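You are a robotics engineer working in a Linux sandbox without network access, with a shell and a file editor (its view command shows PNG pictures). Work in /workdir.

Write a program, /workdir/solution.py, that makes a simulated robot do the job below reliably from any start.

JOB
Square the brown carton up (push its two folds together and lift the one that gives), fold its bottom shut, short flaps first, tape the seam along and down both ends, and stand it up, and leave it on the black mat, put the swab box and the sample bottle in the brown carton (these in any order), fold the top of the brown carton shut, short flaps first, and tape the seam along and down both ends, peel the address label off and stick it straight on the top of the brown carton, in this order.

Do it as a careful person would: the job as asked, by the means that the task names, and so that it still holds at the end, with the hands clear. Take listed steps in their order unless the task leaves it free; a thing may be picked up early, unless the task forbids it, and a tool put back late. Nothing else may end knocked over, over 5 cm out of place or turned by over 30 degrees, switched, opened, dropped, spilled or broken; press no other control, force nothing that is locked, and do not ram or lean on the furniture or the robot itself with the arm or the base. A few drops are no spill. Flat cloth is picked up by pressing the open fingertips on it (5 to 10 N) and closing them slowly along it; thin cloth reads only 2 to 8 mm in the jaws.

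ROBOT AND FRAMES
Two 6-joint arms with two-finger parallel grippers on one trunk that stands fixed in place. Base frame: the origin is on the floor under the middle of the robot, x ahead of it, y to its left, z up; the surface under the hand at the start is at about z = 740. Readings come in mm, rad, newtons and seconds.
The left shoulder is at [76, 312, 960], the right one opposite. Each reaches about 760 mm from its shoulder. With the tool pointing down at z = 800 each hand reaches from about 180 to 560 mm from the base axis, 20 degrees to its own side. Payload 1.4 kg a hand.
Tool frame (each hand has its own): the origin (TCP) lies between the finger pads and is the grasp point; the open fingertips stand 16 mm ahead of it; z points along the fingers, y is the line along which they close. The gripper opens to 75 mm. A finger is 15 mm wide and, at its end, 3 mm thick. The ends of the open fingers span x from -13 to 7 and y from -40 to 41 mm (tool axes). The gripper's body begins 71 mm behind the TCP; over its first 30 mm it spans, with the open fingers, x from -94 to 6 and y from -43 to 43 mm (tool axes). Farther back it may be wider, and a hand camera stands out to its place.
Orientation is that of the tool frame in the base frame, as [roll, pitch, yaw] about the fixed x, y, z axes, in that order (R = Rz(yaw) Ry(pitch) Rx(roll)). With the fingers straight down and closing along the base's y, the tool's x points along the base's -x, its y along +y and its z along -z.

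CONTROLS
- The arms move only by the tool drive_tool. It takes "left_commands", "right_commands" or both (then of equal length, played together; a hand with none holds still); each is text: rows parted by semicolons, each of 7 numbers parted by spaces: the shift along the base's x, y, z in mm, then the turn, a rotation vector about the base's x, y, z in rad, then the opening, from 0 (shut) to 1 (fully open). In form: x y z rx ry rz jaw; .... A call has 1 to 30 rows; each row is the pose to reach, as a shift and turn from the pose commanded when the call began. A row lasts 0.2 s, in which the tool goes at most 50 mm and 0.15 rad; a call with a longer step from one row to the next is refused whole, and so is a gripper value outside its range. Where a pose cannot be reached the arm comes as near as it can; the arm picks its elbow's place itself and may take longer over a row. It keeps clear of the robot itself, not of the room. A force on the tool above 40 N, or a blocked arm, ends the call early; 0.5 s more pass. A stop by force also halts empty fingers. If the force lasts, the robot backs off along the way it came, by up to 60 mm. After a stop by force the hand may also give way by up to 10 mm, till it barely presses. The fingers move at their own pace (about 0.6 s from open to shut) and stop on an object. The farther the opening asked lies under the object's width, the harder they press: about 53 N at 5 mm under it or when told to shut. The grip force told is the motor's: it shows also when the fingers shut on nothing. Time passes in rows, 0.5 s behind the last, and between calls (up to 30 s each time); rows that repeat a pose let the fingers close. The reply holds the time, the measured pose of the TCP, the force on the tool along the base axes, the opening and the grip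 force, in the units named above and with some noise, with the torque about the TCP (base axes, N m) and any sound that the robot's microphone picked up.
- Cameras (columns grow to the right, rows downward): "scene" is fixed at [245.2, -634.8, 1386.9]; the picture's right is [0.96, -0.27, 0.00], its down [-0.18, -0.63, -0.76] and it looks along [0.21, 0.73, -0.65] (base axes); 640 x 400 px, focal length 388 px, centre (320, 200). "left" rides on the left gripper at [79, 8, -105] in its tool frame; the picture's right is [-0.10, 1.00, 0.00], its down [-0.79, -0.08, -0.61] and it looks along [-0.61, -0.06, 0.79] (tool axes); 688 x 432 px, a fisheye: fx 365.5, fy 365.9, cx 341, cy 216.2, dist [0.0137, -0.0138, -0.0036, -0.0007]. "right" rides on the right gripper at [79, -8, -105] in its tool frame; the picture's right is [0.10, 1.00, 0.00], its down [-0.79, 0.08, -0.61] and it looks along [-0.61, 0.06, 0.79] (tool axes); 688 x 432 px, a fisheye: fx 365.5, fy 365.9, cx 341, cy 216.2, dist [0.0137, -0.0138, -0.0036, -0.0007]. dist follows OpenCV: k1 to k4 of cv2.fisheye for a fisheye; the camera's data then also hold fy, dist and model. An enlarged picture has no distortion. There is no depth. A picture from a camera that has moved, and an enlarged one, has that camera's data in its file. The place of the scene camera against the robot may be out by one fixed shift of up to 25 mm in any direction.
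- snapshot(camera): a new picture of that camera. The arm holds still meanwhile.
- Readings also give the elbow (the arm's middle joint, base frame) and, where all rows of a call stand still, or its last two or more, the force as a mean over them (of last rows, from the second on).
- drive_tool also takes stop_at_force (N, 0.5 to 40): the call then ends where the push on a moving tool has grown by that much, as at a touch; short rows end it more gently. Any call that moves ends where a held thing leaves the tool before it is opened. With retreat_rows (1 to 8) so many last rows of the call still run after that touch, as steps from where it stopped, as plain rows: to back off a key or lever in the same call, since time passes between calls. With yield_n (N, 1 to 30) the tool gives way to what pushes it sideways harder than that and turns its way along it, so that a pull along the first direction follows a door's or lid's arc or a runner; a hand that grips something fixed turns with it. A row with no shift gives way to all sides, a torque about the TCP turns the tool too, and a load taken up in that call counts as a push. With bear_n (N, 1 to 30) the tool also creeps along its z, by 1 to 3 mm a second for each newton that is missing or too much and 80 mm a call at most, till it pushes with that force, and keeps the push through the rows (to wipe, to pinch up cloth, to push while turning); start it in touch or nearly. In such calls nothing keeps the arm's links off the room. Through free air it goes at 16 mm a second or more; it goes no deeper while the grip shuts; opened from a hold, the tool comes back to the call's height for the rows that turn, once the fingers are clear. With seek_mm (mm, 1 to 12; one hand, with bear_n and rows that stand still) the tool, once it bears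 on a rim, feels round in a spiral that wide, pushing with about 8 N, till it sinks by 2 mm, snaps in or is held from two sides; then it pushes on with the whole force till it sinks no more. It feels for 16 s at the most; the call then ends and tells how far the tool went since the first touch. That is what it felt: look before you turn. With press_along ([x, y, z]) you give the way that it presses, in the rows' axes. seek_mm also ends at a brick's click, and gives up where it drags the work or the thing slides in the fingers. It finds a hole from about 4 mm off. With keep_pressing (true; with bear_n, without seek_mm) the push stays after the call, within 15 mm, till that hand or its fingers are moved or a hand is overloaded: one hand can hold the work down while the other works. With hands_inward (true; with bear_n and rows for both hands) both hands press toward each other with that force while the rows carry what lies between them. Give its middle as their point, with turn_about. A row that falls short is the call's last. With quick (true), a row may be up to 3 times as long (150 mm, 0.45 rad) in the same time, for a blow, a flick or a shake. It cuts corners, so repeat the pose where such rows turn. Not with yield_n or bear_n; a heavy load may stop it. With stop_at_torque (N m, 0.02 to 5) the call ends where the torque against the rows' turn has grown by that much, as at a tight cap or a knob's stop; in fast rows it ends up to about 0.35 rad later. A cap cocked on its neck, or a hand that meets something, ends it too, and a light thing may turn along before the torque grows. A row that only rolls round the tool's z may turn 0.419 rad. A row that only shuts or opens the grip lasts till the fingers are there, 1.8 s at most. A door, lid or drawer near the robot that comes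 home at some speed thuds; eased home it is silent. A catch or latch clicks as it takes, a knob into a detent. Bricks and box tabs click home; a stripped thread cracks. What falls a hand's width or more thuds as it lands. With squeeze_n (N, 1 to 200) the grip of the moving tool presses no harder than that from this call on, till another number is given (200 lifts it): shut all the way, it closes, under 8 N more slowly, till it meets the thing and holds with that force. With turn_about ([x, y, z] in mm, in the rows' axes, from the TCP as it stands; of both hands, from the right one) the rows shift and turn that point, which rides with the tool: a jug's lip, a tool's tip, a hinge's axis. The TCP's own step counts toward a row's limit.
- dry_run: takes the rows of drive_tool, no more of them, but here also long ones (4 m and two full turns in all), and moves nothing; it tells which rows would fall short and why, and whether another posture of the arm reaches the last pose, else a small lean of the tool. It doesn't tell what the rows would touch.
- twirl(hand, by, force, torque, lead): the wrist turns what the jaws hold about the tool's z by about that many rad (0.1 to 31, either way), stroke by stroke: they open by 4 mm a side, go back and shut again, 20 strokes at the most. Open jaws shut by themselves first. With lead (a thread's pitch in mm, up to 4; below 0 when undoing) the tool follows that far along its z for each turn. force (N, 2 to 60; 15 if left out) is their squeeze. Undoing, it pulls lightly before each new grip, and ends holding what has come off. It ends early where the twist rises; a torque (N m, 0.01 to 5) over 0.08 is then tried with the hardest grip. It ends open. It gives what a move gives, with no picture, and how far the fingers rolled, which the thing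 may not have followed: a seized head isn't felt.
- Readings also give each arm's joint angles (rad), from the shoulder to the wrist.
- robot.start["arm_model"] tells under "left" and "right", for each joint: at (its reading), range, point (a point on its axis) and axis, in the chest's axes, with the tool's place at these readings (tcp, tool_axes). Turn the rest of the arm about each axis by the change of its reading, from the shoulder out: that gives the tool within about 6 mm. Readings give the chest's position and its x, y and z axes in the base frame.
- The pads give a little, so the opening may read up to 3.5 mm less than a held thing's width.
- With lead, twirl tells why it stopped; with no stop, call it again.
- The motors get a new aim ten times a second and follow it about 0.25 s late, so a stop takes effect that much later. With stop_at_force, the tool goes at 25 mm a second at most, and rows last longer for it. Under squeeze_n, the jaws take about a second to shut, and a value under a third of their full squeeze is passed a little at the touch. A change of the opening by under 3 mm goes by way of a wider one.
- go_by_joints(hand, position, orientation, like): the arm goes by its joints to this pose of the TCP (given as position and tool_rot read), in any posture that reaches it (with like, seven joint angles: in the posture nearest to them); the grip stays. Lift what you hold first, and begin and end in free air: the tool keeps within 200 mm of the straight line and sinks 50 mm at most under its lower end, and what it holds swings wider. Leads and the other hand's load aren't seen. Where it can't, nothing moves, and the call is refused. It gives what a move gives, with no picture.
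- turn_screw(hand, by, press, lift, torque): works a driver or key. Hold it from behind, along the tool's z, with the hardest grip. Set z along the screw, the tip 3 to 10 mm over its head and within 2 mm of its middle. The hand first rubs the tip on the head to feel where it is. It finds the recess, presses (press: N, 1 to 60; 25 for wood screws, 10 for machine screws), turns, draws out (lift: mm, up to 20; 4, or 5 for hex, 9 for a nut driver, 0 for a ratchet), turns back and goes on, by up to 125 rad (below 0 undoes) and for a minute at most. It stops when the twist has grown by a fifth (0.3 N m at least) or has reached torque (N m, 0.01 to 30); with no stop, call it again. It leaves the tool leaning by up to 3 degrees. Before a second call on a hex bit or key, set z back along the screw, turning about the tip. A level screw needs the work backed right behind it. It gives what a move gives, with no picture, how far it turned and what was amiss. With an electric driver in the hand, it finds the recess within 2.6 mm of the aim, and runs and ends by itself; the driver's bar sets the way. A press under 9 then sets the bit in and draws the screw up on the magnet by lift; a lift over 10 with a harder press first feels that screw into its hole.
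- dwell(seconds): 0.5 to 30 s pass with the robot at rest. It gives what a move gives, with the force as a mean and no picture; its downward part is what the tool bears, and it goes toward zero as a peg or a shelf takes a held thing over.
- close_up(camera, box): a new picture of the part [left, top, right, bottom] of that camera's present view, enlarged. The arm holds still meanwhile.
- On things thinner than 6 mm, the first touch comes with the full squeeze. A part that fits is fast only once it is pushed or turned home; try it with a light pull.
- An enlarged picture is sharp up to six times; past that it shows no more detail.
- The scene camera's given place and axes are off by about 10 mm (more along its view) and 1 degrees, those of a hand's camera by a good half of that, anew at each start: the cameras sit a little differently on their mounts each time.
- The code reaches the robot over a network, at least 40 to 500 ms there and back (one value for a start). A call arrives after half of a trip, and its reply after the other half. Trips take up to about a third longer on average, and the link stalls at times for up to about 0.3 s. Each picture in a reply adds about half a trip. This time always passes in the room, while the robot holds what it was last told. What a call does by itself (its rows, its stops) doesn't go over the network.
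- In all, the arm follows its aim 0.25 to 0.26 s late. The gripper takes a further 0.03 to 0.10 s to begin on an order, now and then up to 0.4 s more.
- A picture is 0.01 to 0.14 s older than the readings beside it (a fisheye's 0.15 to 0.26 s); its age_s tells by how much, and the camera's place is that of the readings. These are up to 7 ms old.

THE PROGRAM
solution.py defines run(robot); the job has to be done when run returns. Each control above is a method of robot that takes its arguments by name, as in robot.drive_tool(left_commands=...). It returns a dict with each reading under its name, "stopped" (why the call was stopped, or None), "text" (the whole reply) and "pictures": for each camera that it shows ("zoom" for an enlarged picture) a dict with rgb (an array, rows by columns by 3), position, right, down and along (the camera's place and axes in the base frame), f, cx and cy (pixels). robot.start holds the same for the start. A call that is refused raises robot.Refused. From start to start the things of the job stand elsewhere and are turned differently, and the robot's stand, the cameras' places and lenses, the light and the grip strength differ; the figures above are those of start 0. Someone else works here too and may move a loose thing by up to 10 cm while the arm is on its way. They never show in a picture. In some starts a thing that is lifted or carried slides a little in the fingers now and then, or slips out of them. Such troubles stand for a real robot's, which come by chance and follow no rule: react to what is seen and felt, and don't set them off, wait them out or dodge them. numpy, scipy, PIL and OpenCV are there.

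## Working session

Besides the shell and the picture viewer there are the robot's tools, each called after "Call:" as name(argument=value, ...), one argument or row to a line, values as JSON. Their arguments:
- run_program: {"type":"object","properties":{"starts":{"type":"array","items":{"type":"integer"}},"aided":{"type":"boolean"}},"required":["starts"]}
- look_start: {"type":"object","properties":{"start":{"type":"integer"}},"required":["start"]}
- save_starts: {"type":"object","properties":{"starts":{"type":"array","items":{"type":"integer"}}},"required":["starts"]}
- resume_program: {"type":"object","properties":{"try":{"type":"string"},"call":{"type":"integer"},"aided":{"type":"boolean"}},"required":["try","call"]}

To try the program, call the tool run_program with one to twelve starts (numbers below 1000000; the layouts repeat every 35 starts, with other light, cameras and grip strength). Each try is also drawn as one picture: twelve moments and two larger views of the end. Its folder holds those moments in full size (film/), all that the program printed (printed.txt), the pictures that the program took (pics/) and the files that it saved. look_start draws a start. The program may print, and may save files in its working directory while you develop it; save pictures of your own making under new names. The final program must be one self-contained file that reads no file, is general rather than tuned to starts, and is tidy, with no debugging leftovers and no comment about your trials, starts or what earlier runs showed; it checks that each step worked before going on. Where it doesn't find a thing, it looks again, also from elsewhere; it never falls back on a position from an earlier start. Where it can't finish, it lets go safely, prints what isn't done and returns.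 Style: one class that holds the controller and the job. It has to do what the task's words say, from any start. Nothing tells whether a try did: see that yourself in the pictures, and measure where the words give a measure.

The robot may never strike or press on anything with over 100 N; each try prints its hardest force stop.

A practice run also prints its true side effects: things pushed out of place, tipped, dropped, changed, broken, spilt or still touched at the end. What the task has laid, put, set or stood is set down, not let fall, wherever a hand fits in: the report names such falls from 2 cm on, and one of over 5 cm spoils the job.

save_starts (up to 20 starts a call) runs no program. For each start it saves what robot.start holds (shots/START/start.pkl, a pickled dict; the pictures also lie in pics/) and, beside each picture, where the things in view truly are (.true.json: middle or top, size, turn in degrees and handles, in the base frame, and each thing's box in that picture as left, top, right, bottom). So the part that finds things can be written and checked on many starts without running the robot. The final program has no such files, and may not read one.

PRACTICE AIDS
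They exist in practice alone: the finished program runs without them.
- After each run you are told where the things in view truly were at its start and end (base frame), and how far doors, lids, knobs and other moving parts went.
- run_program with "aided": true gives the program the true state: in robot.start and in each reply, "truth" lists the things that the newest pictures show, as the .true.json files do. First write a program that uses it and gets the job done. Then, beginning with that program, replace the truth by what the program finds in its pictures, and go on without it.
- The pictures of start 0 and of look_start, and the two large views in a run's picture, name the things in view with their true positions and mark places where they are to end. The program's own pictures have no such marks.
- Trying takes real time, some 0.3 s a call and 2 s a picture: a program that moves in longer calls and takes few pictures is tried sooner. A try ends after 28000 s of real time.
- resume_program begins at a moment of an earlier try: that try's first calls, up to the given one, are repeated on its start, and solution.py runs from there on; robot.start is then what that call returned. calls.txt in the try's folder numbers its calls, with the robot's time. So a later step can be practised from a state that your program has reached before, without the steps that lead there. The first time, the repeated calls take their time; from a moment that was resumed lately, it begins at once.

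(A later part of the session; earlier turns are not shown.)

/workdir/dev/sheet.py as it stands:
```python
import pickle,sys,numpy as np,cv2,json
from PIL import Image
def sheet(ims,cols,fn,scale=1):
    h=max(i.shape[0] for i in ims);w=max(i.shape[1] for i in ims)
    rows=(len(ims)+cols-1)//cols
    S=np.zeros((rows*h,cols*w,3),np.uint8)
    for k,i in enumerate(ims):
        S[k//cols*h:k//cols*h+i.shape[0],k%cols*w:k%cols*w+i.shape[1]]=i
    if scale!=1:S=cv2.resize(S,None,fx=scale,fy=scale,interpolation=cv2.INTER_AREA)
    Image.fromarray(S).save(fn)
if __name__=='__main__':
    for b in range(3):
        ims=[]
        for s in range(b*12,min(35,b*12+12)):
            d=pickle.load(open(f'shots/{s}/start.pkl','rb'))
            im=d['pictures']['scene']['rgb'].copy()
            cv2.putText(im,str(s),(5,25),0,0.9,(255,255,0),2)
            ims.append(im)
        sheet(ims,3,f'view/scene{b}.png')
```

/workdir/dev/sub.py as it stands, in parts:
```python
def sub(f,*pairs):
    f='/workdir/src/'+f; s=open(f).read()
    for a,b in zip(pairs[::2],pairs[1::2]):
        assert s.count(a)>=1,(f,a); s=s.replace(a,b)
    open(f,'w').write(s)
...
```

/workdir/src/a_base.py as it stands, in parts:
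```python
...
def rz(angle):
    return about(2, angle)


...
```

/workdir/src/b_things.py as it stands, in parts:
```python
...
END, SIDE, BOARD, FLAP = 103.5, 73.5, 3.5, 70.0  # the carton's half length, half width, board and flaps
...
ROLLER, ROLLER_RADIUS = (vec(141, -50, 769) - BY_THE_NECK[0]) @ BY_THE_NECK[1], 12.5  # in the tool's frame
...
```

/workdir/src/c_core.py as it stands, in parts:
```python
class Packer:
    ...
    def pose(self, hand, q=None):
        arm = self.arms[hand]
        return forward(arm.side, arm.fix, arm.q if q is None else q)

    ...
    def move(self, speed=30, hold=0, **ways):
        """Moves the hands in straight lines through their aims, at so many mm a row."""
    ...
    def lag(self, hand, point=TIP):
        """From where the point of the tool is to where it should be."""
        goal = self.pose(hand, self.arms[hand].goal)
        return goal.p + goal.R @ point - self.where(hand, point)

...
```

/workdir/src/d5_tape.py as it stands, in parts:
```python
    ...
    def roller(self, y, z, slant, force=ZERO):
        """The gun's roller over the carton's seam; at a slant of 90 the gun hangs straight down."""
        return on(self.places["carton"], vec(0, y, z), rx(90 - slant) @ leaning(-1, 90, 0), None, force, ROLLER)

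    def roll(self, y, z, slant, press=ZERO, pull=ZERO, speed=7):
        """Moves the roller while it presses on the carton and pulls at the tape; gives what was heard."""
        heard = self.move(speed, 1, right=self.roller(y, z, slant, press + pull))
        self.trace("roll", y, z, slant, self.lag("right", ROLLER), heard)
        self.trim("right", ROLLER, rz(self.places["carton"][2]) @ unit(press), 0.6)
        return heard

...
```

```bash
cd /workdir; cat src/d3_carry.py src/d4_fold.py src/d5_tape.py src/d6_load.py src/d9_work.py src/e_run.py
```

```text
    # ------------------------------------------------------------------------- moving the carton

    def see_carton(self, *shapes):
        """Finds the carton in a picture from each hand; tells which of these shapes it has."""
        near = self.places["carton"]
        views = self.views_of(near, 830)
        fits = {shape: self.fit(views, shape, near, (120, 120, 35)) for shape in shapes}
        shape = max(fits, key=lambda name: fits[name][1])
        self.note("carton", fits[shape][0], shape)
        self.trace("see " + shape, views, shape, fits[shape][0], [fit[1] / 1000 for fit in fits.values()],
                   fill(views, SHAPES[shape], fits[shape][0]))
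        return shape

    def site_leeway(self, site):
        return self.clear_of_things(site, rim(2 * SIDE, 2 * END, 770)[0][::3])

    def taping_site(self):
        """The free place on the mat that suits the arms best for taping."""
        low, high = self.places["mat"][:2] - (60, 85), self.places["mat"][:2] + (66, 75)
        x, y = self.choose(lambda x, y: self.site_leeway(vec(x, y, 6)), np.clip((460, -75), low, high), low, high)[0]
        return vec(x, y, np.interp(x, (400, 460), (3, 8)))

    def carry(self, grip, site, lift, landing, stagger=0):
        """Pinches the end walls at the grip, lifts that point and brings it to its landing on the site.

        Off its centre of weight, the lifted carton swings round until the mat stops it.  An untaped one
        leans to the right: the right hand touches it first, and is staggered so as to press it toward square.
        """
        place = self.places["carton"]
        start, end = at(place, grip * X + 7 * Y) + place * Z, at(site, landing * X) + site * Z
        low, rest = grip[2], landing[2]
        stages = ((0, low + 45, (16, 29), 0), (0, low, (11, 23), 0), (0, low, (11, 0), 0), (0, low, (0, 0), 0),
                  (0, low, (0, 0), 7), (0.3, (low + lift) / 2, (0, 0), 7), (0.8, lift, (0, 0), 7), (1, lift, (0, 0), 7),
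                  (1, rest - 2, (0, 0), 7), (1, rest, (0, 0), 0), (1, rest, (20, 20), 0), (1, rest + 45, (26, 26), 0))

        def ways(first, last):
            return both(lambda side: [
                pinch(start + share * (end - start), side, z * Z - side * stagger * vec(share, 0, 1 - share) / 2,
                      first + share * (last - first), offs[side < 0], force) for share, z, offs, force in stages])

        pitches, leeway = self.choose(lambda *pitches: self.leeway(ways(*pitches), ["carton"]),
                                      (25, 10), (0, -10), (55, 50), 18)
        self.trace("plan", site, pitches, leeway)
        way = ways(*pitches)

        def play(speed, first, last):
            self.move(speed, 3, **{hand: way[hand][first:last] for hand in SIDES})
            self.trace("carry", last)
            return norm(self.where("left", CORNER) - self.where("right", CORNER)) - 2 * END

        self.bring(**{hand: way[hand][0] for hand in SIDES})
        self.reach(within=3, **{hand: way[hand][1] for hand in SIDES})
        if abs(play(6, 2, 5)) < 15:
            play(10, 5, 8)
            play(7, 8, 9)
            play(9, 9, None)
            self.places["carton"] = site
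        else:
            self.move(9, **{hand: way[hand][1::-1] for hand in SIDES})
        self.solids["carton"] = [solid(self.places["carton"], block(200, 2 * END, TABLE, rest + 90))]

    def stand(self):
        """Stands the lying tube on its top flaps, square and at the taping site."""
        site = self.taping_site()
        for _ in range(8):
            place, angle, shape = self.see_tube(self.places["carton"], lying_tube, standing_tube)
            if shape is standing_tube:
                if abs(angle - 90) < 8 and (np.abs(place - site) < (14, 14, 5)).all():
                    return
                self.true_up(place, angle, site)
            elif angle < 78:
                self.square()
            else:
                self.carry(vec(-38, 0, 790), site, 914, vec(-25.5, 0, 900.5), np.clip(50 - angle / 2, -4, 8))
        raise RuntimeError("the carton does not stand square")

    def true_up(self, place, angle, site):
        """Takes the standing tube by its short flaps to the site, and there bends it a little past square."""
        past = np.clip(162 - 0.8 * angle, 75, 112)
        stages = ((place, angle, 1020, 0.8), (place, angle, 962, 0.8), (place, angle, 962, 0), (site, past, 964, 0),
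                  (site, 90, 964, 0), (site, 90, 962, 0.5), (site, 90, 1015, 0.5))

        def ways(pitch):
            return both(lambda side: [on(spot, vec(0, 101.5 * side, z), rz(bend - 90) @ leaning(side, pitch, 0), jaw,
                                         point=ZERO) for spot, bend, z, jaw in stages])

        pitch, leeway = self.choose(lambda pitch: self.leeway(ways(pitch), ["carton"]), [15], [10], [50], 15)
        self.trace("plan", pitch, leeway)
        way = ways(pitch[0])
        self.bring(**{hand: way[hand][0] for hand in SIDES})
        for first, last, hold in ((1, 2, 1), (2, 3, 4), (3, 4, 15), (4, 6, 3), (6, 7, 0)):
            self.move(9, hold, **{hand: way[hand][first:last] for hand in SIDES})
            self.trace("true", last)
        self.note("carton", site, "standing tube")

    def slide(self, site, shape):
        """Slides the carton, its bottom taped, to a site."""
        for _ in range(4):
            if (np.abs(self.places["carton"] - site) < (14, 14, 5)).all():
                return
            self.carry(815 * Z, site, 815, 815 * Z)
            self.see_carton(shape)
        raise RuntimeError("the carton does not come to its place")

    def turn_over(self):
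        """Turns the carton over toward the far side, in two quarters, and stands it where it is to be filled."""
        site = self.loading_site()
        for _ in range(4):
            self.carry(vec(-48, 0, 843), (self.places["carton"] + site) / 2 + 10 * X, 906, vec(-14, 0, 863.5))
            if self.see_carton("tall", "lying") == "lying":
                break
        else:
            raise RuntimeError("the carton does not tip over")
        for _ in range(4):
            self.carry(vec(-5, 0, 785), site, 851, vec(-30.5, 0, 834))
            if self.see_carton("tall", "lying") == "tall":
                return
        raise RuntimeError("the carton does not stand up")

    # ------------------------------------------------------------------------- folding

    def fold(self, flaps, goal, stride, most):
        """Bends a flap inward under each hand's tips, the two in step; gives the angles that they came to.

        A flap is its hinge, its outward direction and the hand's axes as a function of the angle.
        """
        place = self.places["carton"]

        def tips(angle, forces, off=0):
            aims = {}
            for hand, (hinge, out, axes) in flaps.items():
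                along, normal = Z * cos(angle) - out * sin(angle), Z * sin(angle) + out * cos(angle)
                aims[hand] = on(place, hinge + 54 * along + (4 + off) * normal, axes(angle), 0, -forces[hand] * normal)
            return aims

        def bent(hand):
            hinge, out, _ = flaps[hand]
            lever = (self.where(hand) - at(place, hinge)) @ rz(place[2])
            return wrap(atan(-lever @ out, lever[2]) - 86) + 90

        forces = dict.fromkeys(SIDES, 0)
        self.bring(**{hand: shifted(target, 45 * Z) for hand, target in tips(0, forces, 22).items()})
        self.reach(within=3, **tips(0, forces, 18))
        angle, history = 0, []
        for _ in range(30):
            self.move(7, 1, **tips(angle, {hand: 2 + force for hand, force in forces.items()}))
            reached = np.array([bent(hand) for hand in SIDES])
            self.trace("fold", angle, reached, list(forces.values()))
            history.append(reached.min())
            stalled = len(history) > 4 and max(forces.values()) >= most and history[-1] < history[-3] + 2
            if reached.min() > goal - 3 or stalled:
                break
            forces = {hand: np.clip(forces[hand] + 0.15 * (angle - now), -2, most) for hand, now in zip(SIDES, reached)}
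            angle = min(goal, reached.min() + stride)
        self.call("dwell", seconds=7)
        self.trace("dwelt")
        last, rise = tips(angle, dict.fromkeys(SIDES, 0)), 85 - 54 * cos(angle)
        self.move(12, **{hand: [shifted(target, 10 * Z), shifted(target, rise * Z)] for hand, target in last.items()})
        self.trace("folded")
        return reached

    def fold_short(self, top):
        """Bends the short flaps so far in that they spring back to level."""
        place = self.places["carton"]

        def axes(side, pitch):
            return lambda angle: leaning(side, pitch, np.interp(angle, (0, 90, 135, 165), (50, 25, 15, 5)))

        def leeway(pitch):
            return self.leeway(both(lambda side: [
                on(place, vec(-35, side * y, top + z), axes(side, pitch)(angle), 0)
                for angle, y, z in ((0, 127, 95), (90, 48, 0), (150, 72, -50), (150, 72, 80))]), ["carton"])

        pitch = self.choose(leeway, [8], [5], [22], 12)[0][0]
        flaps = both(lambda side: (vec(1.4 * pitch - 45, 101.5 * side, top - 4.5), side * Y, axes(side, pitch)))
        self.trace("plan", pitch, leeway(np.array([pitch])))
        if self.fold(flaps, 152, 28, 5).min() < 125:
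            raise RuntimeError("the short flaps do not bend in")

    def fold_long(self, top):
        """Folds the long flaps down on the short ones; let go, they spring half open."""
        place = self.places["carton"]
        walls = [solid(place, block(2 * SIDE, 2 * END, TABLE, top))]
        upright = [solid(place, block(BOARD, 2 * END, top, top + FLAP, x)) for x in (-71.5, 71.5)]

        def flaps(left_pitch, left_lean, pitch, lean, roll):
            return {"left": (vec(-71.5, 0, top - 1.5), -X, lambda angle: leaning(1, left_pitch, left_lean)),
                    "right": (vec(71.5, 0, top - 1.5), X, lambda angle: leaning(-1, pitch, lean) @ rz(roll))}

        def leeway(*settings):
            def tips(out, z):
                return {hand: on(place, hinge + out * outward + z * Z, axes(0), 0)
                        for hand, (hinge, outward, axes) in flaps(*settings).items()}

            first, last = ({hand: [tips(*spot)[hand] for spot in spots] for hand in SIDES}
                           for spots in (((26, 99), (4, 54)), ((-54, 4), (-54, 89))))
            return np.min([self.leeway(first, ["carton"], work=walls + upright), self.apart(tips(-54, 4)) - 6,
                           self.leeway(last, ["carton"], work=walls)], 0)

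        settings, gap = self.choose(leeway, (40, 30, 15, 38, 0), (15, 15, 10, 20, -90), (50, 45, 60, 55, 90), 16)
        self.trace("plan", settings, gap)
        if self.fold(flaps(*settings), 90, 14, 12).min() < 78:
            raise RuntimeError("the long flaps do not go down")

    # ------------------------------------------------------------------------- taping

    def roller(self, y, z, slant, force=ZERO):
        """The gun's roller over the carton's seam; at a slant of 90 the gun hangs straight down."""
        return on(self.places["carton"], vec(0, y, z), rx(90 - slant) @ leaning(-1, 90, 0), None, force, ROLLER)

    def roll(self, y, z, slant, press=ZERO, pull=ZERO, speed=7):
        """Moves the roller while it presses on the carton and pulls at the tape; gives what was heard."""
        heard = self.move(speed, 1, right=self.roller(y, z, slant, press + pull))
        self.trace("roll", y, z, slant, self.lag("right", ROLLER), heard)
        self.trim("right", ROLLER, rz(self.places["carton"][2]) @ unit(press), 0.6)
        return heard

    def hold_down(self, target, hints=()):
        """Presses the left hand's tips on the carton; gives the way by which it came."""
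        way = self.travel("left", shifted(target, 65 * Z), hints=hints)
        self.reach(within=3, left=shifted(target, 55 * Z))
        self.move(8, 2, left=[target, pressing(target, -22 * Z)])
        self.trace("hold", self.lag("left"))
        return way

    def tape(self, top):
        """Runs one strip up the right end, along the seam and down the left end, and cuts it."""
        self.pick("right", "gun", lambda: BY_THE_NECK)
        self.travel("right", self.roller(-END - 45, top - 50, 62))
        hold = on(self.places["carton"], top * Z, rz(-90) @ leaning(1, 45, 0), 0.9)
        self.hold_down(hold)
        self.tape_up(top)
        self.move(12, left=[hold, shifted(hold, 30 * Z)])
        self.travel("left", vec(25, -15, 105, 78, 0, 0), 0)
        slant = self.tape_along(top)
        self.tape_down(top, slant)
        self.put("right", self.stage)

    def tape_up(self, top):
        """Sticks the tape to the right end, rolls up it, and lifts the roller over the edge onto the seam."""
        wall, level = -END - ROLLER_RADIUS, top + ROLLER_RADIUS
        for _ in range(2):
            self.roll(wall - 20, top - 56, 62, speed=15)
        for force in (5.5, 7, 8.5):
            self.roll(wall, top - 56, 62, force * Y, speed=5)
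            if "rip" in self.roll(wall, top - 36, 62, force * Y, Z, 5):
                break
        else:
            raise RuntimeError("the tape does not stick")
        self.roll(wall, top - 13, 62, 5.5 * Y, 1.5 * Z, 5)
        self.roll(wall - 2, top, 62, pull=2 * Z, speed=5)
        self.roll(wall, level + 10, 62, pull=2 * Z)
        self.roll(14 - END, level + 10, 62, pull=2 * Y)
        self.roll(16 - END, level, 62, -5 * Z, 1.5 * Y, 5)
        if "rip" not in self.roll(45 - END, level, 62, -6.5 * Z, 2 * Y):
            raise RuntimeError("the tape does not follow the roller")

    def tape_along(self, top):
        """Rolls along the seam and past the far edge; gives the slant for the way down."""
        level = top + ROLLER_RADIUS
        slants = np.arange(170, 134, -5.0)
        slack = np.min([self.joints("right", self.roller(END + 15, z, slants))[1] for z in (level, top - 70)], 0)
        slant = slants[np.argmax(np.minimum(slack, 7))]
        for y, now in zip(np.linspace(75 - END, END - 12, 5), (75, 90, 105, 120, 130)):
            heard = self.roll(y, level, now, -6.5 * Z, 2 * Y, 10)
        if "rip" not in heard:
            raise RuntimeError("the tape does not follow the roller")
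        self.roll(END - 10, level + 3, 135, pull=Y)
        self.roll(END + 20, level + 3, 140, pull=2 * Y)
        self.roll(END + 20, top - 10, slant, pull=-2 * Z)
        return slant

    def tape_down(self, top, slant):
        """Rolls down the left end while the left arm reaches over the right one and holds the carton; then cuts."""
        place, wall = self.places["carton"], END + ROLLER_RADIUS

        def hold(x, y, heading, pitch, roll):
            return on(place, vec(x, y, top), rz(heading) @ leaning(1, pitch, 0) @ rz(roll), 0)

        def leeway(*settings):
            return self.leeway({"left": [hold(*settings), shifted(hold(*settings), 65 * Z)]}, ["carton"], True)

        settings, gap = self.choose(leeway, (0, 0, -40, 35, 0), (-30, -60, -90, 10, -90), (30, 40, 10, 45, 90), 35)
        self.trace("plan", slant, settings, gap)
        arch = [(a, *rest, 0, 0) for a in (25, -15, -45) for rest in ((-25, 75, 45), (-5, 50, 45), (15, 40, 55))]
        way = self.hold_down(hold(*settings), arch)
        for depth in (13, 28, 45):
            self.roll(wall, top - depth, slant, -5.5 * Y, -2 * Z, 5)
        self.roll(wall + 8, top - 50, slant, pull=-Z, speed=5)
        self.roll(wall + 8, top - 64, slant, pull=-2 * Z, speed=5)
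        self.move(12, left=[hold(*settings), shifted(hold(*settings), 65 * Z)])
        self.travel("left", way[0], hints=[*way, *arch])
        for now in range(int(slant) - 20, 99, -10):
            if "snap" in self.roll(wall + 12, top - 60, now):
                break
        self.roll(wall + 50, top - 50, now, speed=15)
        self.roll(wall + 50, top + 45, now, speed=25)

    # ------------------------------------------------------------------------- filling

    @staticmethod
    def stowing(name, place, pitch, low, high):
        """The way of the left hand with a thing, from above the carton's flaps down to its floor."""
        if name == "box":
            stages = ((6, 980, high), (14, 886, (low + high) / 2), (22, 826, low), (22, 786, low))
            return [on(place, vec(x, 0, z + 0.1 * low), ry(-tilt) @ rz(-90) @ leaning(1, pitch, 0), point=ZERO)
                    for x, z, tilt in stages]
        stages = ((-20, 1005, high), (-28, 915, (pitch + high) / 2), (-35, 870, pitch), (-35, 820, pitch))
        return [on(place, vec(x, 0, z), leaning(1, tilt, 0), point=ZERO) for x, z, tilt in stages]

    def stowing_leeway(self, name, *settings):
        return 3 * np.min([self.joints("left", target)[1] for target in self.stowing(name, *settings)], 0)

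    def loading_site(self):
        """The free place on the mat, nearest to the taping site, where the left hand reaches down into the carton."""
        mat = self.places["mat"]

        def leeway(x, y, yaw):
            site = vec(x, y, yaw)
            overhang = np.maximum(mat[0] - 66 - x, y - mat[1] - 85)
            return np.min([self.site_leeway(site) - 5, self.stowing_leeway("box", site, 0, 18, 34), 25 - 0.6 * overhang,
                           self.stowing_leeway("bottle", site, 10, 0, 34)], 0)

        site, leeway = self.choose(leeway, self.places["carton"], (mat[0] - 90, mat[1] - 85, -12),
                                   (mat[0] + 66, mat[1] + 120, 8))
        self.trace("plan", site, leeway)
        return site

    def plan_grip(self, name, steepest):
        """The left hand's grip on the box or the bottle: its heading, pitch and lean, and its leeway."""
        place = self.places[name]
        toward = wrap(atan(place[1] - 300, place[0] - 60) - place[2])

        def leeway(heading, pitch, lean):
            return self.grasp_leeway("left", name, place, HANDLES[name], rz(heading) @ leaning(1, pitch, lean))

        if name == "bottle":
            return self.choose(leeway, (toward, 10, 0), (toward - 100, 0, 0), (toward + 100, steepest, 0), 15)
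        plans = [self.choose(leeway, (heading, 0, 0), (heading, 0, -24), (heading, steepest, 24), 10)
                 for heading in sorted((0, 180), key=lambda heading: abs(wrap(heading - toward)))]
        return max(plans, key=lambda plan: min(plan[1], 9))

    def pick_item(self, name):
        """Picks the box or the bottle up as upright as the arm can; gives the hand's pitch."""
        def plan():
            settings, leeway = self.plan_grip(name, 12)
            if leeway < 0:
                settings, leeway = self.plan_grip(name, 60)
            self.trace("plan", settings, leeway)
            return HANDLES[name], rz(settings[0]) @ leaning(1, *settings[1:])

        self.pick("left", name, plan)
        return np.degrees(np.arcsin(-self.arms["left"].held[2][2, 0]))

    def gather(self):
        """Brings nearer what stands too far off for an upright grip, before the carton is in the way."""
        for name in HANDLES:
            if self.plan_grip(name, 12)[1] < -10:
                self.pick_item(name)
                self.put("left", self.near_spot())

    def stow(self, name):
        """Puts a thing down in the carton."""
        for _ in range(3):
            pitch = self.pick_item(name)
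            if pitch < 13:
                break
            self.put("left", self.near_spot())
        else:
            raise RuntimeError("the %s does not come within reach" % name)
        place = self.places["carton"]
        tilts, leeway = self.choose(lambda *tilts: self.stowing_leeway(name, place, pitch, *tilts),
                                    (10, 20), (8, 10), (22, 40))
        self.trace("plan", tilts, leeway)
        way = self.stowing(name, place, pitch, *tilts)
        self.travel("left", way[0])
        for target in way[:3]:
            self.reach(15, 3, left=target)
            self.trace("stow")
        self.move(6, 2, left=way[3])
        self.trace("down", self.lag("left"))
        self.release("left", 0.72 if name == "box" else 0.66)
        self.move(15, 1, left=way[2::-1])
        self.trace("out")

    def near_spot(self):
        """A free spot for what the left hand holds, where it can be taken again with an upright grip."""
        mat, (name, point, R) = self.places["mat"], self.arms["left"].held
        upright = rz(atan(R[1, 1], R[0, 1]) - 90) @ leaning(1, 8, 0)

        def leeway(x, y, yaw):
            place = vec(x, y, yaw)
            return np.min([self.free_spot(name, place) - 10]
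                          + [self.grasp_leeway("left", name, place, point, axes) for axes in (R, upright)], 0)

        spot, leeway = self.choose(leeway, (430, mat[1] + 280, 0), (280, mat[1] + 245, -180), (520, mat[1] + 340, 180))
        self.trace("plan", spot, leeway)
        return spot

    def fill_carton(self):
        self.park("right")
        for name in ("box", "bottle"):
            self.stow(name)

    def fold_bottom(self):
        self.fold_short(916)
        self.see_carton("standing tube")
        self.fold_long(916)
        self.see_carton("tall roofed", "standing tube")

    def tape_bottom(self):
        self.tape(916)
        self.see_carton("tall", "tall roofed")

    def fold_top(self):
        self.see_carton("tall")
        self.slide(self.taping_site(), "tall")
        self.fold_short(848)
        self.see_carton("tall")
        self.fold_long(848)
        self.see_carton("roofed", "tall")

    def tape_top(self):
        self.tape(848)
        self.see_carton("shut", "roofed")

    def steps(self):
        return [("survey the table", self.survey), ("bring the contents near", self.gather),
                ("square the carton up", self.square),
                ("lay the tape gun ready", self.stage_gun), ("stand the carton on end", self.stand),
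                ("fold the bottom", self.fold_bottom), ("tape the bottom", self.tape_bottom),
                ("stand the carton up", self.turn_over), ("fill the carton", self.fill_carton),
                ("fold the top", self.fold_top), ("tape the top", self.tape_top),
                ("put the tape gun back", self.return_gun)]


def run(robot):
    Packer(robot).work()
```

```bash
cd /workdir; cat src/hook.py src/z_dev.py logs; ls runs | tail -8; ls runs/069_start3 runs/069_start3/film
```

```text
RESUME, FIRST, LAST = None, 0, 99
def run(robot):
    sys.stdout = open('log.txt', 'w', buffering=1); t0 = time.process_time()
    if RESUME: self = dload(robot, RESUME)
    else:
        self = Packer(robot); self.n = 0; self.T = {t['name']: t for t in robot.start.get('truth') or []}
        self.lensinfo = {h: {k: v for k, v in robot.start['pictures'][h].items() if k != 'rgb'} for h in SIDES}
    try:
        for k, (name, step) in enumerate(self.steps()):
            if FIRST <= k <= LAST:
                step(); dsave(self, 'step%d' % k); print('DONE', k, name, 'call', self.n, 'time', self.reply['time'])
                if k == 0: surveyed(self)
    except Exception: print(*traceback.format_exc().splitlines()[-9:], sep='\n')
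    print('calls', self.n, 'cpu %.0f' % (time.process_time() - t0), 'time', self.reply['time'])
def surveyed(self):
    V = self.views
    S = [(n, self.places[n]) for n in ('mat', 'flat', 'gun', 'box', 'bottle', 'label')]; draw(self, V, S, 'survey')
    if 'black mat' not in self.T: return
    o = ['mat' + fmt(self.places['mat'] - vec(*self.T['black mat']['top'][:2], 0)), 'flat' + fmt(self.places['flat'] - tplace(self, 'brown carton', (70, 0, 0), 90)), 'apex', *[fmt((a.apexes - project(a.mount, APEXES)).ravel()) if a.apexes is not None else None for a in self.arms.values()]]
    for n, tn, dy in (('gun', 'red tape gun', 0), ('box', 'swab box', 0), ('bottle', 'sample bottle', 0), ('label', 'address label', 90)):
        p = self.places[n]; e = p - tplace(self, tn, dyaw=dy); e[2] = wrap(e[2], 180 if n == 'box' else 360) * (n != 'bottle'); o.append(n + fmt(e))
    print(*o)


# ================================================================ DEV
import sys, pickle, time, traceback
np.set_printoptions(precision=1, suppress=True, linewidth=200)
_call = Packer.call
def _dcall(self, control, **a):
    self.n += 1; q0 = [x.q for x in self.arms.values()]
    try: r = _call(self, control, **a)
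    except Exception as e:
        print('   REFUSED', self.n, control, str(e)[:200]); raise
    for t in r.get('truth') or []: self.T[t['name']] = dict(t, n=self.n)
    known = ('stops so far', 'time', 'left_', 'right_', 'chest', 'left joints allow', 'right joints allow', 'taken')
    for l in r['text'].split('\n'):
        if l and not l.startswith(known) and 'times; it has' not in l and 'heard: rip' != l.strip(): print('   [%d] %s' % (self.n, l[:230]), *([fmt(x) for x in q0 + [a.q for a in self.arms.values()]] if not l.startswith('heard') else []))
    return r
Packer.call = _dcall
def rel(self, p):
    """true base position -> my frame"""
    M = self.T['black mat']['top']; p = np.array(p, float)
    return at(self.places['mat'], p - (M[0], M[1], 0))
def tplace(self, name, off=(0, 0, 0), dyaw=0):
    t = self.T.get(name)
    if t is None or 'black mat' not in self.T: return np.full(3, np.nan)
    p = rel(self, np.array(t['centre']) + rz(t['yaw']) @ np.array(off, float))
    return vec(p[0], p[1], wrap(t['yaw'] + dyaw + self.places['mat'][2]))
def draw(self, views, shapes, name, scale=.5):
    ims = []
    for v in views:
        im = v.rgb[..., ::-1].clip(0, 255).astype('u1').copy(); im[v.hidden] = im[v.hidden] // 2 + np.array([40, 0, 40], 'u1')
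        for shape, place in shapes:
            for k, c, w in (SHAPES[shape] if isinstance(shape, str) else shape):
                if w > 0: cv2.polylines(im, [cv2.convexHull(project(v.eye, at(place, c)).clip(-3e3, 3e3).round().astype('i4'))], True, (0, 255, 0), 1, cv2.LINE_AA)
        ims.append(cv2.resize(im[20:520, 60:940], None, fx=scale, fy=scale, interpolation=cv2.INTER_AREA))
    while len(ims) > 4 and len(ims) % 4: ims.append(ims[0] * 0)
    cv2.imwrite(name + '.jpg', np.vstack([np.hstack(ims[i:i + 4]) for i in range(0, len(ims), 4)]))
def dsave(self, name):
    d = {k: v for k, v in self.__dict__.items() if k not in ('robot', 'views')}
    d['arms'] = {h: {k: v for k, v in vars(a).items() if k != 'lens'} for h, a in self.arms.items()}
    d['lensinfo'] = self.lensinfo
    pickle.dump(d, open(name + '.pkl', 'wb'))
def dload(robot, path):
    d = pickle.load(open(path, 'rb')); self = Packer.__new__(Packer); self.__dict__.update(d); self.robot = robot
    self.arms = {h: SimpleNamespace(**a) for h, a in d['arms'].items()}
    for h, p in d['lensinfo'].items():
        self.arms[h].lens = cv2.fisheye.initUndistortRectifyMap(np.array([[p['f'], 0, p['cx']], [0, p['fy'], p['cy']], [0, 0, 1]]), np.array(p['dist'], float), np.eye(3), np.array([[FOCAL, 0, MIDDLE[0]], [0, FOCAL, MIDDLE[1]], [0, 0, 1]]), (WIDTH, HEIGHT), cv2.CV_32FC1)
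    return self
def cstate(self):
    o = []
    for n, t in sorted(self.T.items()):
        if n.startswith('brown carton ') and 'now' in t and n.split()[2] + n.split()[3] != 'rightwall' and n.split()[2] + n.split()[3] != 'backwall' and (abs(t['now']) > 2.5):
            o.append(''.join(x[0] for x in n.split()[2:4]).upper() + ('=' if t.get('n') == self.n else '~') + '%d' % t['now'])
    t = self.T.get('brown carton')
    return ('C%s%s y%d t%d ' % ('=' if t.get('n') == self.n else '~', rel(self, t['centre']).round().astype(int), t['yaw'], t['tilt']) if t else '') + ' '.join(o)
def fmt(x):
    if isinstance(x, (np.ndarray, list, tuple)): return '(' + ' '.join(fmt(y) for y in x) + ')'
    return '%.0f' % x if isinstance(x, (float, np.floating)) and abs(x) > 3 else '%.1f' % x if isinstance(x, (float, np.floating)) else str(x)
def trace(self, tag, *a):
    if a and isinstance(a[0], list) and isinstance(a[0][0], SimpleNamespace):
        self.sheet = getattr(self, 'sheet', 0) + 1
        draw(self, a[0], [(a[1], a[2]), ('mat', self.places['mat'])], 'v%02d_%s' % (self.sheet, tag.replace(' ', '_'))); a = a[2:]
        print(self.n, tag, *map(fmt, a), cstate(self) if 'black mat' in self.T else ''); return
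    if tag in ('site', 'drag', 'plan'): print(self.n, tag, *map(fmt, a)); return
    print(self.n, tag, *map(fmt, a), *('%s%s F%s' % (h[0], fmt(self.where(h)), fmt(np.round(self.reply[h + '_ft_force']).astype(int))) for h in SIDES), cstate(self) if 'black mat' in self.T else '')
Packer.trace = trace
_move = Packer.move
FINE = False
def _dmove(self, speed=30, hold=0, **ways):
    if not FINE: return _move(self, speed, hold, **ways)
    ways = {h: w if isinstance(w, list) else [w] for h, w in ways.items()}; heard = ''
    for k in range(max(map(len, ways.values()))):
        heard += _move(self, speed, hold, **{h: w[min(k, len(w) - 1)] for h, w in ways.items()}); self.trace('  fine')
    return heard
Packer.move = _dmove
#!/bin/bash
# logs of the newest run's starts
N0=$(ls -d /workdir/runs/* | sort -V | tail -1 | sed 's/.*\///; s/_.*//'); N0=${R:-$N0}
for d in $(ls -d /workdir/runs/${N0}_* | sort -V); do echo "== ${d##*/}"; cat $d/log.txt | grep -E "${G:-.}" | cut -c1-${W:-220} | tail -${N:-60}; done
062_start3
063_start3
064_start3
065_start3
066_start3
067_start3
068_start3
069_start3
runs/069_start3:
calls.txt
film
film.png
log.txt
pics
printed.txt
solution.py
step6.pkl
step7.pkl
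v09_locate_gun.jpg
v10_locate_gun.jpg
v11_see_tall.jpg
v12_see_lying.jpg
v13_see_tall.jpg

runs/069_start3/film:
00_247s.png
01_262s.png
02_277s.png
03_292s.png
04_309s.png
05_326s.png
06_344s.png
07_366s.png
08_386s.png
09_406s.png
10_428s.png
11_434s.png
```

```bash
cd /workdir; cat runs/069_start3/log.txt | cut -c1-240; cat runs/069_start3/printed.txt | head -30
```

```text
123 locate gun (304 -234 -69) (1.7 0.7 0.7) 0.8 1.0 C=[397 -76 863] y-86 t90 BB=52 FB=52 LB=88 LW~87 RB=89
125 locate gun (305 -235 -69) (0.9 -1.4 0.1) 0.8 1.0 C=[397 -76 863] y-86 t90 BB=52 FB=52 LB=88 LW~87 RB=89
127 grip gun 22 l(362 -55 995) F(-1 1 0) r(270 -193 750) F(1 1 1) C=[397 -76 863] y-86 t90 BB=52 FB=52 LB=88 LW~87 RB=89
133 hold (1.0 0.2 4) l(468 -72 912) F(0 0 20) r(504 -338 1019) F(-1 1 -3) C=[396 -76 863] y-86 t90 BB=90 FB=90 LB=90 LW~87 RB=90
134 roll -136 860 62 (0.3 -0.1 -0.8)  l(468 -72 912) F(0 0 21) r(503 -326 1014) F(0 -1 -3) C=[396 -76 863] y-86 t90 BB=90 FB=90 LB=90 LW~87 RB=90
135 roll -136 860 62 (-0.5 -0.1 0.1)  l(468 -72 912) F(1 0 21) r(504 -326 1013) F(-1 0 -4) C=[396 -76 863] y-86 t90 BB=90 FB=90 LB=90 LW~87 RB=90
136 roll -116 860 62 (-3 -2.2 -4) heard: rip l(468 -72 912) F(0 0 21) r(503 -308 1014) F(-2 -8 -4) C=[396 -76 863] y-86 t90 BB=90 FB=90 LB=90 LW~87 RB=90
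137 roll -116 880 62 (-2.9 -2.4 -3) heard: rip l(468 -72 912) F(0 -1 21) r(501 -308 1034) F(1 -6 -6) C=[396 -76 863] y-86 t90 BB=90 FB=90 LB=90 LW~87 RB=90
138 roll -116 903 62 (-4 -2.5 -4) heard: rip l(468 -72 912) F(0 -1 22) r(501 -308 1057) F(-4 -4 -5) C=[396 -76 863] y-86 t90 BB=90 FB=90 LB=90 LW~87 RB=90
139 roll -118 916 62 (-3 -3 -4)  l(468 -72 912) F(0 1 22) r(499 -309 1071) F(-1 1 -5) C=[396 -76 863] y-86 t90 BB=90 FB=90 LB=90 LW~87 RB=90
140 roll -116 938 62 (-0.9 -1.5 -1.3)  l(468 -72 912) F(1 0 22) r(498 -308 1091) F(0 0 -6) C=[396 -76 863] y-86 t90 BB=90 FB=90 LB=90 LW~87 RB=90
141 roll -90 938 62 (10 -10 3)  l(468 -72 912) F(0 0 22) r(494 -276 1082) F(2 -1 -4) C=[396 -76 863] y-86 t90 BB=90 FB=90 LB=90 LW~87 RB=90
142 roll -88 928 62 (6 -1.8 5) heard: rip l(468 -72 912) F(0 0 21) r(498 -280 1073) F(0 -1 3) C=[396 -76 863] y-86 t90 BB=90 FB=90 LB=90 LW~87 RB=90
143 roll -58 928 62 (-2.1 2.1 5) heard: rip l(468 -72 912) F(0 0 21) r(502 -254 1074) F(1 0 2) C=[396 -76 863] y-86 t90 BB=90 FB=90 LB=90 LW~87 RB=90
146 roll -28 928 75 (-6 -7 4) heard: rip l(253 392 1017) F(0 1 1) r(503 -181 1097) F(-3 -1 2) C=[396 -76 863] y-86 t90 BB=90 FB=90 LB=90 LW~87 RB=90
147 roll 1.5 928 90 (-10 -9 3) heard: rip l(253 392 1017) F(0 0 0) r(498 -107 1114) F(-1 -2 2) C=[396 -76 863] y-86 t90 BB=90 FB=90 LB=90 LW~87 RB=90
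148 roll 32 928 105 (-13 -9 2.0) heard: rip l(253 392 1017) F(1 0 -1) r(493 -31 1121) F(-2 -1 2) C=[396 -76 863] y-86 t90 BB=90 FB=90 LB=90 LW~87 RB=90
149 roll 62 928 120 (-14 -1.5 1.0) heard: rip l(253 392 1017) F(1 0 0) r(488 41 1116) F(-1 -5 1) C=[396 -76 863] y-86 t90 BB=90 FB=90 LB=90 LW~87 RB=90
150 roll 92 928 130 (-11 2.1 0.7) heard: rip l(253 392 1017) F(1 0 0) r(481 102 1104) F(0 0 6) C=[396 -75 864] y-86 t90 BB=90 FB=90 LB=90 LW~87 RB=90
151 roll 94 932 135 (-2.0 11 0.8)  l(253 392 1017) F(1 0 0) r(475 117 1094) F(-2 -3 -5) C=[396 -76 863] y-86 t90 BB=90 FB=90 LB=90 LW~87 RB=90
152 roll 124 932 140 (-6 -4 1.4)  l(253 392 1017) F(1 1 0) r(474 172 1087) F(-2 -4 -4) C=[396 -76 863] y-86 t90 BB=90 FB=90 LB=90 LW~87 RB=90
153 roll 124 906 160 (-1.2 5 2.9)  l(253 392 1017) F(0 0 0) r(472 210 1009) F(-1 -5 -4) C=[396 -76 863] y-86 t90 BB=90 FB=90 LB=90 LW~87 RB=90
153 plan 160 (-0.9 1.3 -40 37 -3.0) 35
158 hold (6 -3 4) l(462 -68 912) F(0 0 22) r(472 210 1009) F(-1 -3 -4) C=[398 -76 863] y-86 t90 BB=90 FB=90 LB=90 LW~87 RB=90
159 roll 116 903 160 (2.9 9 -5) heard: rip l(463 -68 912) F(0 2 22) r(473 202 1007) F(0 3 -4) C=[398 -76 863] y-86 t90 BB=90 FB=90 LB=90 LW~87 RB=90
160 roll 116 888 160 (2.1 9 -5) heard: rip l(463 -68 912) F(0 0 21) r(474 202 993) F(0 4 -3) C=[398 -76 863] y-86 t90 BB=90 FB=90 LB=90 LW~87 RB=90
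161 roll 116 871 160 (0.6 9 -2.2) heard: rip l(463 -68 912) F(0 1 22) r(476 202 972) F(0 5 -4) C=[398 -76 863] y-86 t90 BB=90 FB=90 LB=90 LW~87 RB=90
162 roll 124 866 160 (-5 2.3 1.7)  l(462 -68 912) F(0 0 22) r(476 216 966) F(-2 -5 -3) C=[398 -76 863] y-86 t90 BB=90 FB=90 LB=90 LW~87 RB=90
163 roll 124 852 160 (-2.8 -1.6 5)  l(462 -68 912) F(-1 0 22) r(473 218 951) F(-2 -4 -4) C=[398 -76 863] y-86 t90 BB=90 FB=90 LB=90 LW~87 RB=90
166 roll 128 856 140 (2.2 10 -6)  l(254 391 1016) F(2 0 1) r(471 172 1010) F(2 3 -5) C=[397 -76 863] y-85 t90 BB=90 FB=90 LB=90 LW~87 RB=90
167 roll 128 856 130 (1.2 4 -2.4)  l(254 391 1016) F(1 2 0) r(473 151 1026) F(2 3 -4) C=[397 -76 863] y-85 t90 BB=90 FB=90 LB=90 LW~87 RB=90
168 roll 128 856 120 (0.9 1.9 -0.3)  l(254 391 1016) F(0 0 1) r(475 123 1038) F(1 2 -4) C=[397 -76 863] y-85 t90 BB=90 FB=90 LB=90 LW~87 RB=90
169 roll 128 856 110 (-0.7 -3 -1.5)  l(254 391 1016) F(2 1 0) r(478 93 1049) F(2 4 -4) C=[397 -81 863] y-84 t90 BB=90 FB=90 LB=90 LW~87 RB=90
170 roll 128 856 100 (-0.2 -1.6 -1.3)  l(254 390 1016) F(0 1 0) r(479 57 1052) F(2 3 -4) C=[ 399 -104  863] y-83 t90 BB=90 FB=90 LB=90 LW~87 RB=90
171 roll 166 866 100 (-0.3 1.3 -0.7)  l(254 391 1016) F(1 0 2) r(477 92 1061) F(-2 -2 -4) C=[ 399 -104  863] y-83 t90 BB=90 FB=90 LB=90 LW~87 RB=90
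   [172] heard: snap
172 roll 166 961 100 (-1.3 -0.3 2.7) heard: snap l(254 390 1016) F(1 0 1) r(479 94 1153) F(0 1 -5) C=[ 399 -104  863] y-83 t90 BB=90 FB=90 LB=90 LW~87 RB=90
178 put gun (302 -234 -70) l(254 390 1016) F(1 1 0) r(270 -193 819) F(0 0 -2) C=[ 399 -104  863] y-83 t90 BB=90 FB=90 LB=90 LW~87 RB=90
182 see tall (471 -103 7) (72 67) (1.0 0.6) C=[ 400 -104  863] y-83 t90 BB=90 FB=90 LB=90 LW=87 RB=90
DONE 6 tape the bottom call 182 time 381.0
182 plan (448 -42 5) 25
182 plan (470 -72 6) (25 10) 39
186 carry 5 l(415 1.8 845) F(-2 6 0) r(441 -204 846) F(3 -7 0) C=[ 401 -102  864] y-83 t90 BB=90 FB=90 LB=90 LW=87 RB=90
187 carry 8 l(448 30 907) F(-1 5 -1) r(473 -176 907) F(-1 -6 -1) C=[487 -68 914] y-83 t149 BB=90 FB=90 LB=90 LW=87 RB=90
188 carry 9 l(448 30 864) F(-2 8 3) r(473 -176 864) F(1 -6 2) C=[479 -69 887] y-83 t180 BB=90 FB=90 LB=90 LW=87 RB=90
189 carry None l(447 58 907) F(-1 0 0) r(476 -203 907) F(0 0 -1) C=[479 -69 887] y-83 t180 BB=90 FB=90 LB=90 LW=87 RB=90
193 see lying (446 -75 7) (87 94) (1.0 0.9) C=[479 -69 887] y-83 t180 BB=90 FB~90 LB=90 LW=87 RB~90
193 plan (448 -42 5) (25 10) 50
197 carry 5 l(431 35 789) F(-3 6 0) r(458 -171 788) F(2 -6 -2) C=[479 -59 888] y-84 t180 BB=90 FB~90 LB=90 LW=87 RB~90
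198 carry 8 l(414 60 852) F(-1 6 0) r(434 -147 852) F(-2 -7 0) C=[513 -31 795] y-85 t80 BB=90 FB~90 LB=90 LW=87 RB~90
199 carry 9 l(413 59 835) F(-2 7 3) r(434 -147 833) F(1 -8 0) C=[521 -30 795] y-85 t90 BB=90 FB~90 LB=90 LW=87 RB~90
200 carry None l(411 87 877) F(0 0 -1) r(436 -176 877) F(-1 0 -2) C=[520 -30 794] y-85 t90 BB=90 FB~90 LB=90 LW=87 RB~90
204 see tall (449 -40 4) (93 87) (1.0 0.8) C=[520 -31 794] y-85 t90 BB=90 FB=90 LB=90 LW=87 RB=90
DONE 7 stand the carton up call 204 time 434.0
calls 204 cpu 15 time 434.0
```

View /workdir/runs/069_start3/film.png

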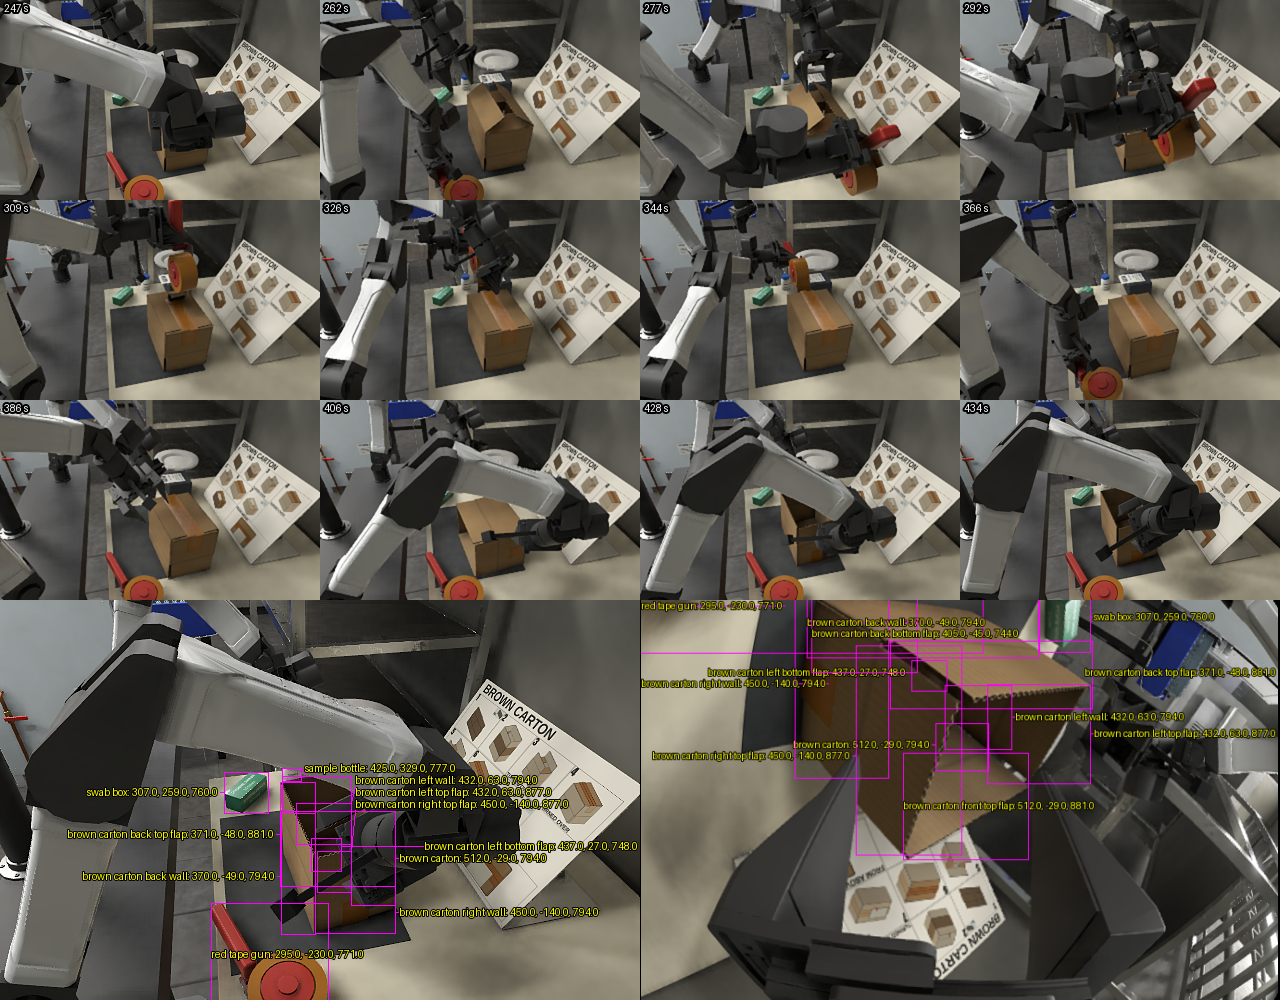

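```bash
cd /workdir; ls runs/069_start3/pics; cat dev/mont.py; python3 - <<'E'
import cv2,glob,numpy as np
fs=sorted(glob.glob('runs/069_start3/pics/*left.png'))[-3:]
print(fs)
ims=[cv2.imread(f) for f in fs]
ims.append(cv2.resize(cv2.imread('runs/069_start3/film/07_366s.png'),(688,432)))
cv2.imwrite('view/a.png',np.vstack([np.hstack(ims[:2]),np.hstack(ims[2:])]))
E
```

```text
153_right.json
153_right.png
156_right.json
156_right.png
158_right.json
158_right.png
220_left.json
220_left.png
222_right.json
222_right.png
232_left.json
232_left.png
235_right.json
235_right.png
245_left.json
245_left.png
247_right.json
247_right.png
import sys,numpy as np,cv2
sys.path.insert(0,'/workdir/dev')
from sheet import sheet
from PIL import Image
# usage: mont.py out cols scale files...
out,cols,scale=sys.argv[1],int(sys.argv[2]),float(sys.argv[3])
ims=[]
for f in sys.argv[4:]:
    im=np.array(Image.open(f).convert('RGB'))
    cv2.putText(im,f.split('/')[-1][:-4],(5,20),0,0.6,(255,255,0),2)
    ims.append(im)
sheet(ims,cols,'/workdir/view/'+out+'.png',scale)
['runs/069_start3/pics/220_left.png', 'runs/069_start3/pics/232_left.png', 'runs/069_start3/pics/245_left.png']
```

View /workdir/view/a.png

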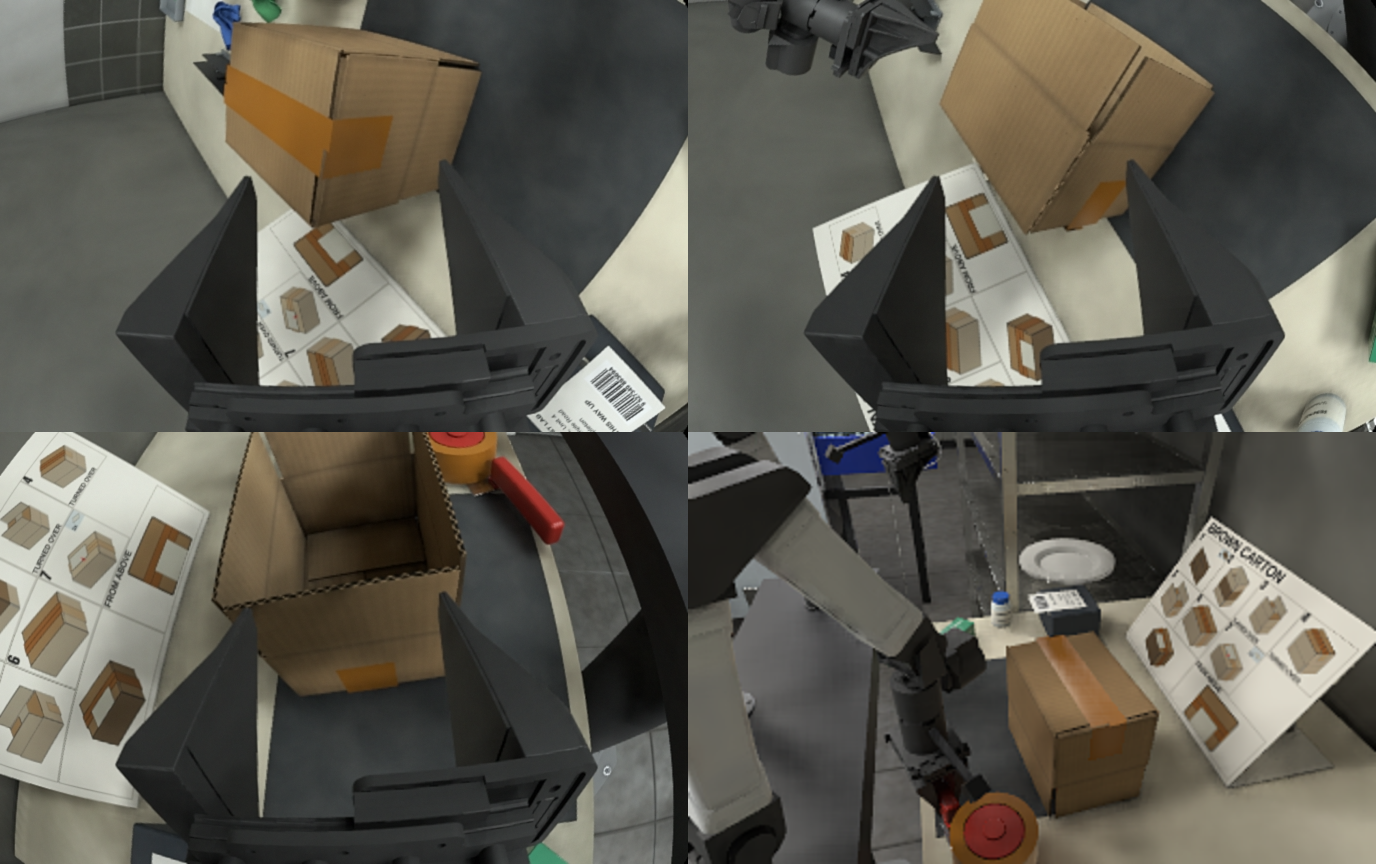

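```bash
cd /workdir; cat dev/sub.py; python3 - <<'E'
import sys; sys.path.insert(0,'dev')
from sub import *
sub('src/d5_tape.py',
'''        self.roll(wall - 2, top, 62, pull=2 * Z, speed=5)
        self.roll(wall, level + 10, 62, pull=2 * Z)
        self.roll(14 - END, level + 10, 62, pull=2 * Y)
        self.roll(16 - END, level, 62, -5 * Z, 1.5 * Y, 5)
        if "rip" not in self.roll(45 - END, level, 62, -6.5 * Z, 2 * Y):''',
'''        self.roll(wall - 2, top, 62, speed=5)
        self.roll(wall - 2, level + 10, 62)
        self.roll(14 - END, level + 10, 62)
        self.roll(16 - END, level, 62, -5 * Z, 0.5 * Y, 5)
        if "rip" not in self.roll(45 - END, level, 62, -7 * Z, 1.5 * Y):''',
'heard = self.roll(y, level, now, -6.5 * Z, 2 * Y, 10)','heard = self.roll(y, level, now, -7 * Z, 1.5 * Y, 10)',
'''        self.roll(END - 10, level + 3, 135, pull=Y)
        self.roll(END + 20, level + 3, 140, pull=2 * Y)
        self.roll(END + 20, top - 10, slant, pull=-2 * Z)''',
'''        self.roll(END - 10, level + 5, 135)
        self.roll(END + 22, level + 5, 140)
        self.roll(END + 22, top - 10, slant)''',
'''        self.roll(wall + 8, top - 50, slant, pull=-Z, speed=5)
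        self.roll(wall + 8, top - 64, slant, pull=-2 * Z, speed=5)
''','''        self.roll(wall + 14, top - 45, slant)
''',
'''        for now in range(int(slant) - 20, 99, -10):
            if "snap" in self.roll(wall + 12, top - 60, now):
                break
        self.roll(wall + 50, top - 50, now, speed=15)
        self.roll(wall + 50, top + 45, now, speed=25)
''','''        self.move(15, right=[self.roller(wall + 25, top - 40, 135), self.roller(wall + 45, top + 60, 110)])
''',
'''self.lag("right", ROLLER), heard)''','''self.lag("right", ROLLER), np.degrees(self.pose("right").R[:, 2] @ rz(self.places["carton"][2]))[1:], heard)''')
E
./res 069_start3 8 11
```

```text
def sub(f,*pairs):
    f='/workdir/src/'+f; s=open(f).read()
    for a,b in zip(pairs[::2],pairs[1::2]):
        assert s.count(a)>=1,(f,a); s=s.replace(a,b)
    open(f,'w').write(s)
def between(f,a,b,new):
    f='/workdir/src/'+f; s=open(f).read(); i=s.index(a); j=s.index(b,i+1) if b else len(s)
    open(f,'w').write(s[:i]+new+s[j:])
069_start3 call 204
1823 solution.pyTraceback (most recent call last):
  File "<stdin>", line 3, in <module>
  File "/workdir/dev/sub.py", line 2, in sub
    f='/workdir/src/'+f; s=open(f).read()
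                           ~~~~^^^
FileNotFoundError: [Errno 2] No such file or directory: '/workdir/src/src/d5_tape.py'
```

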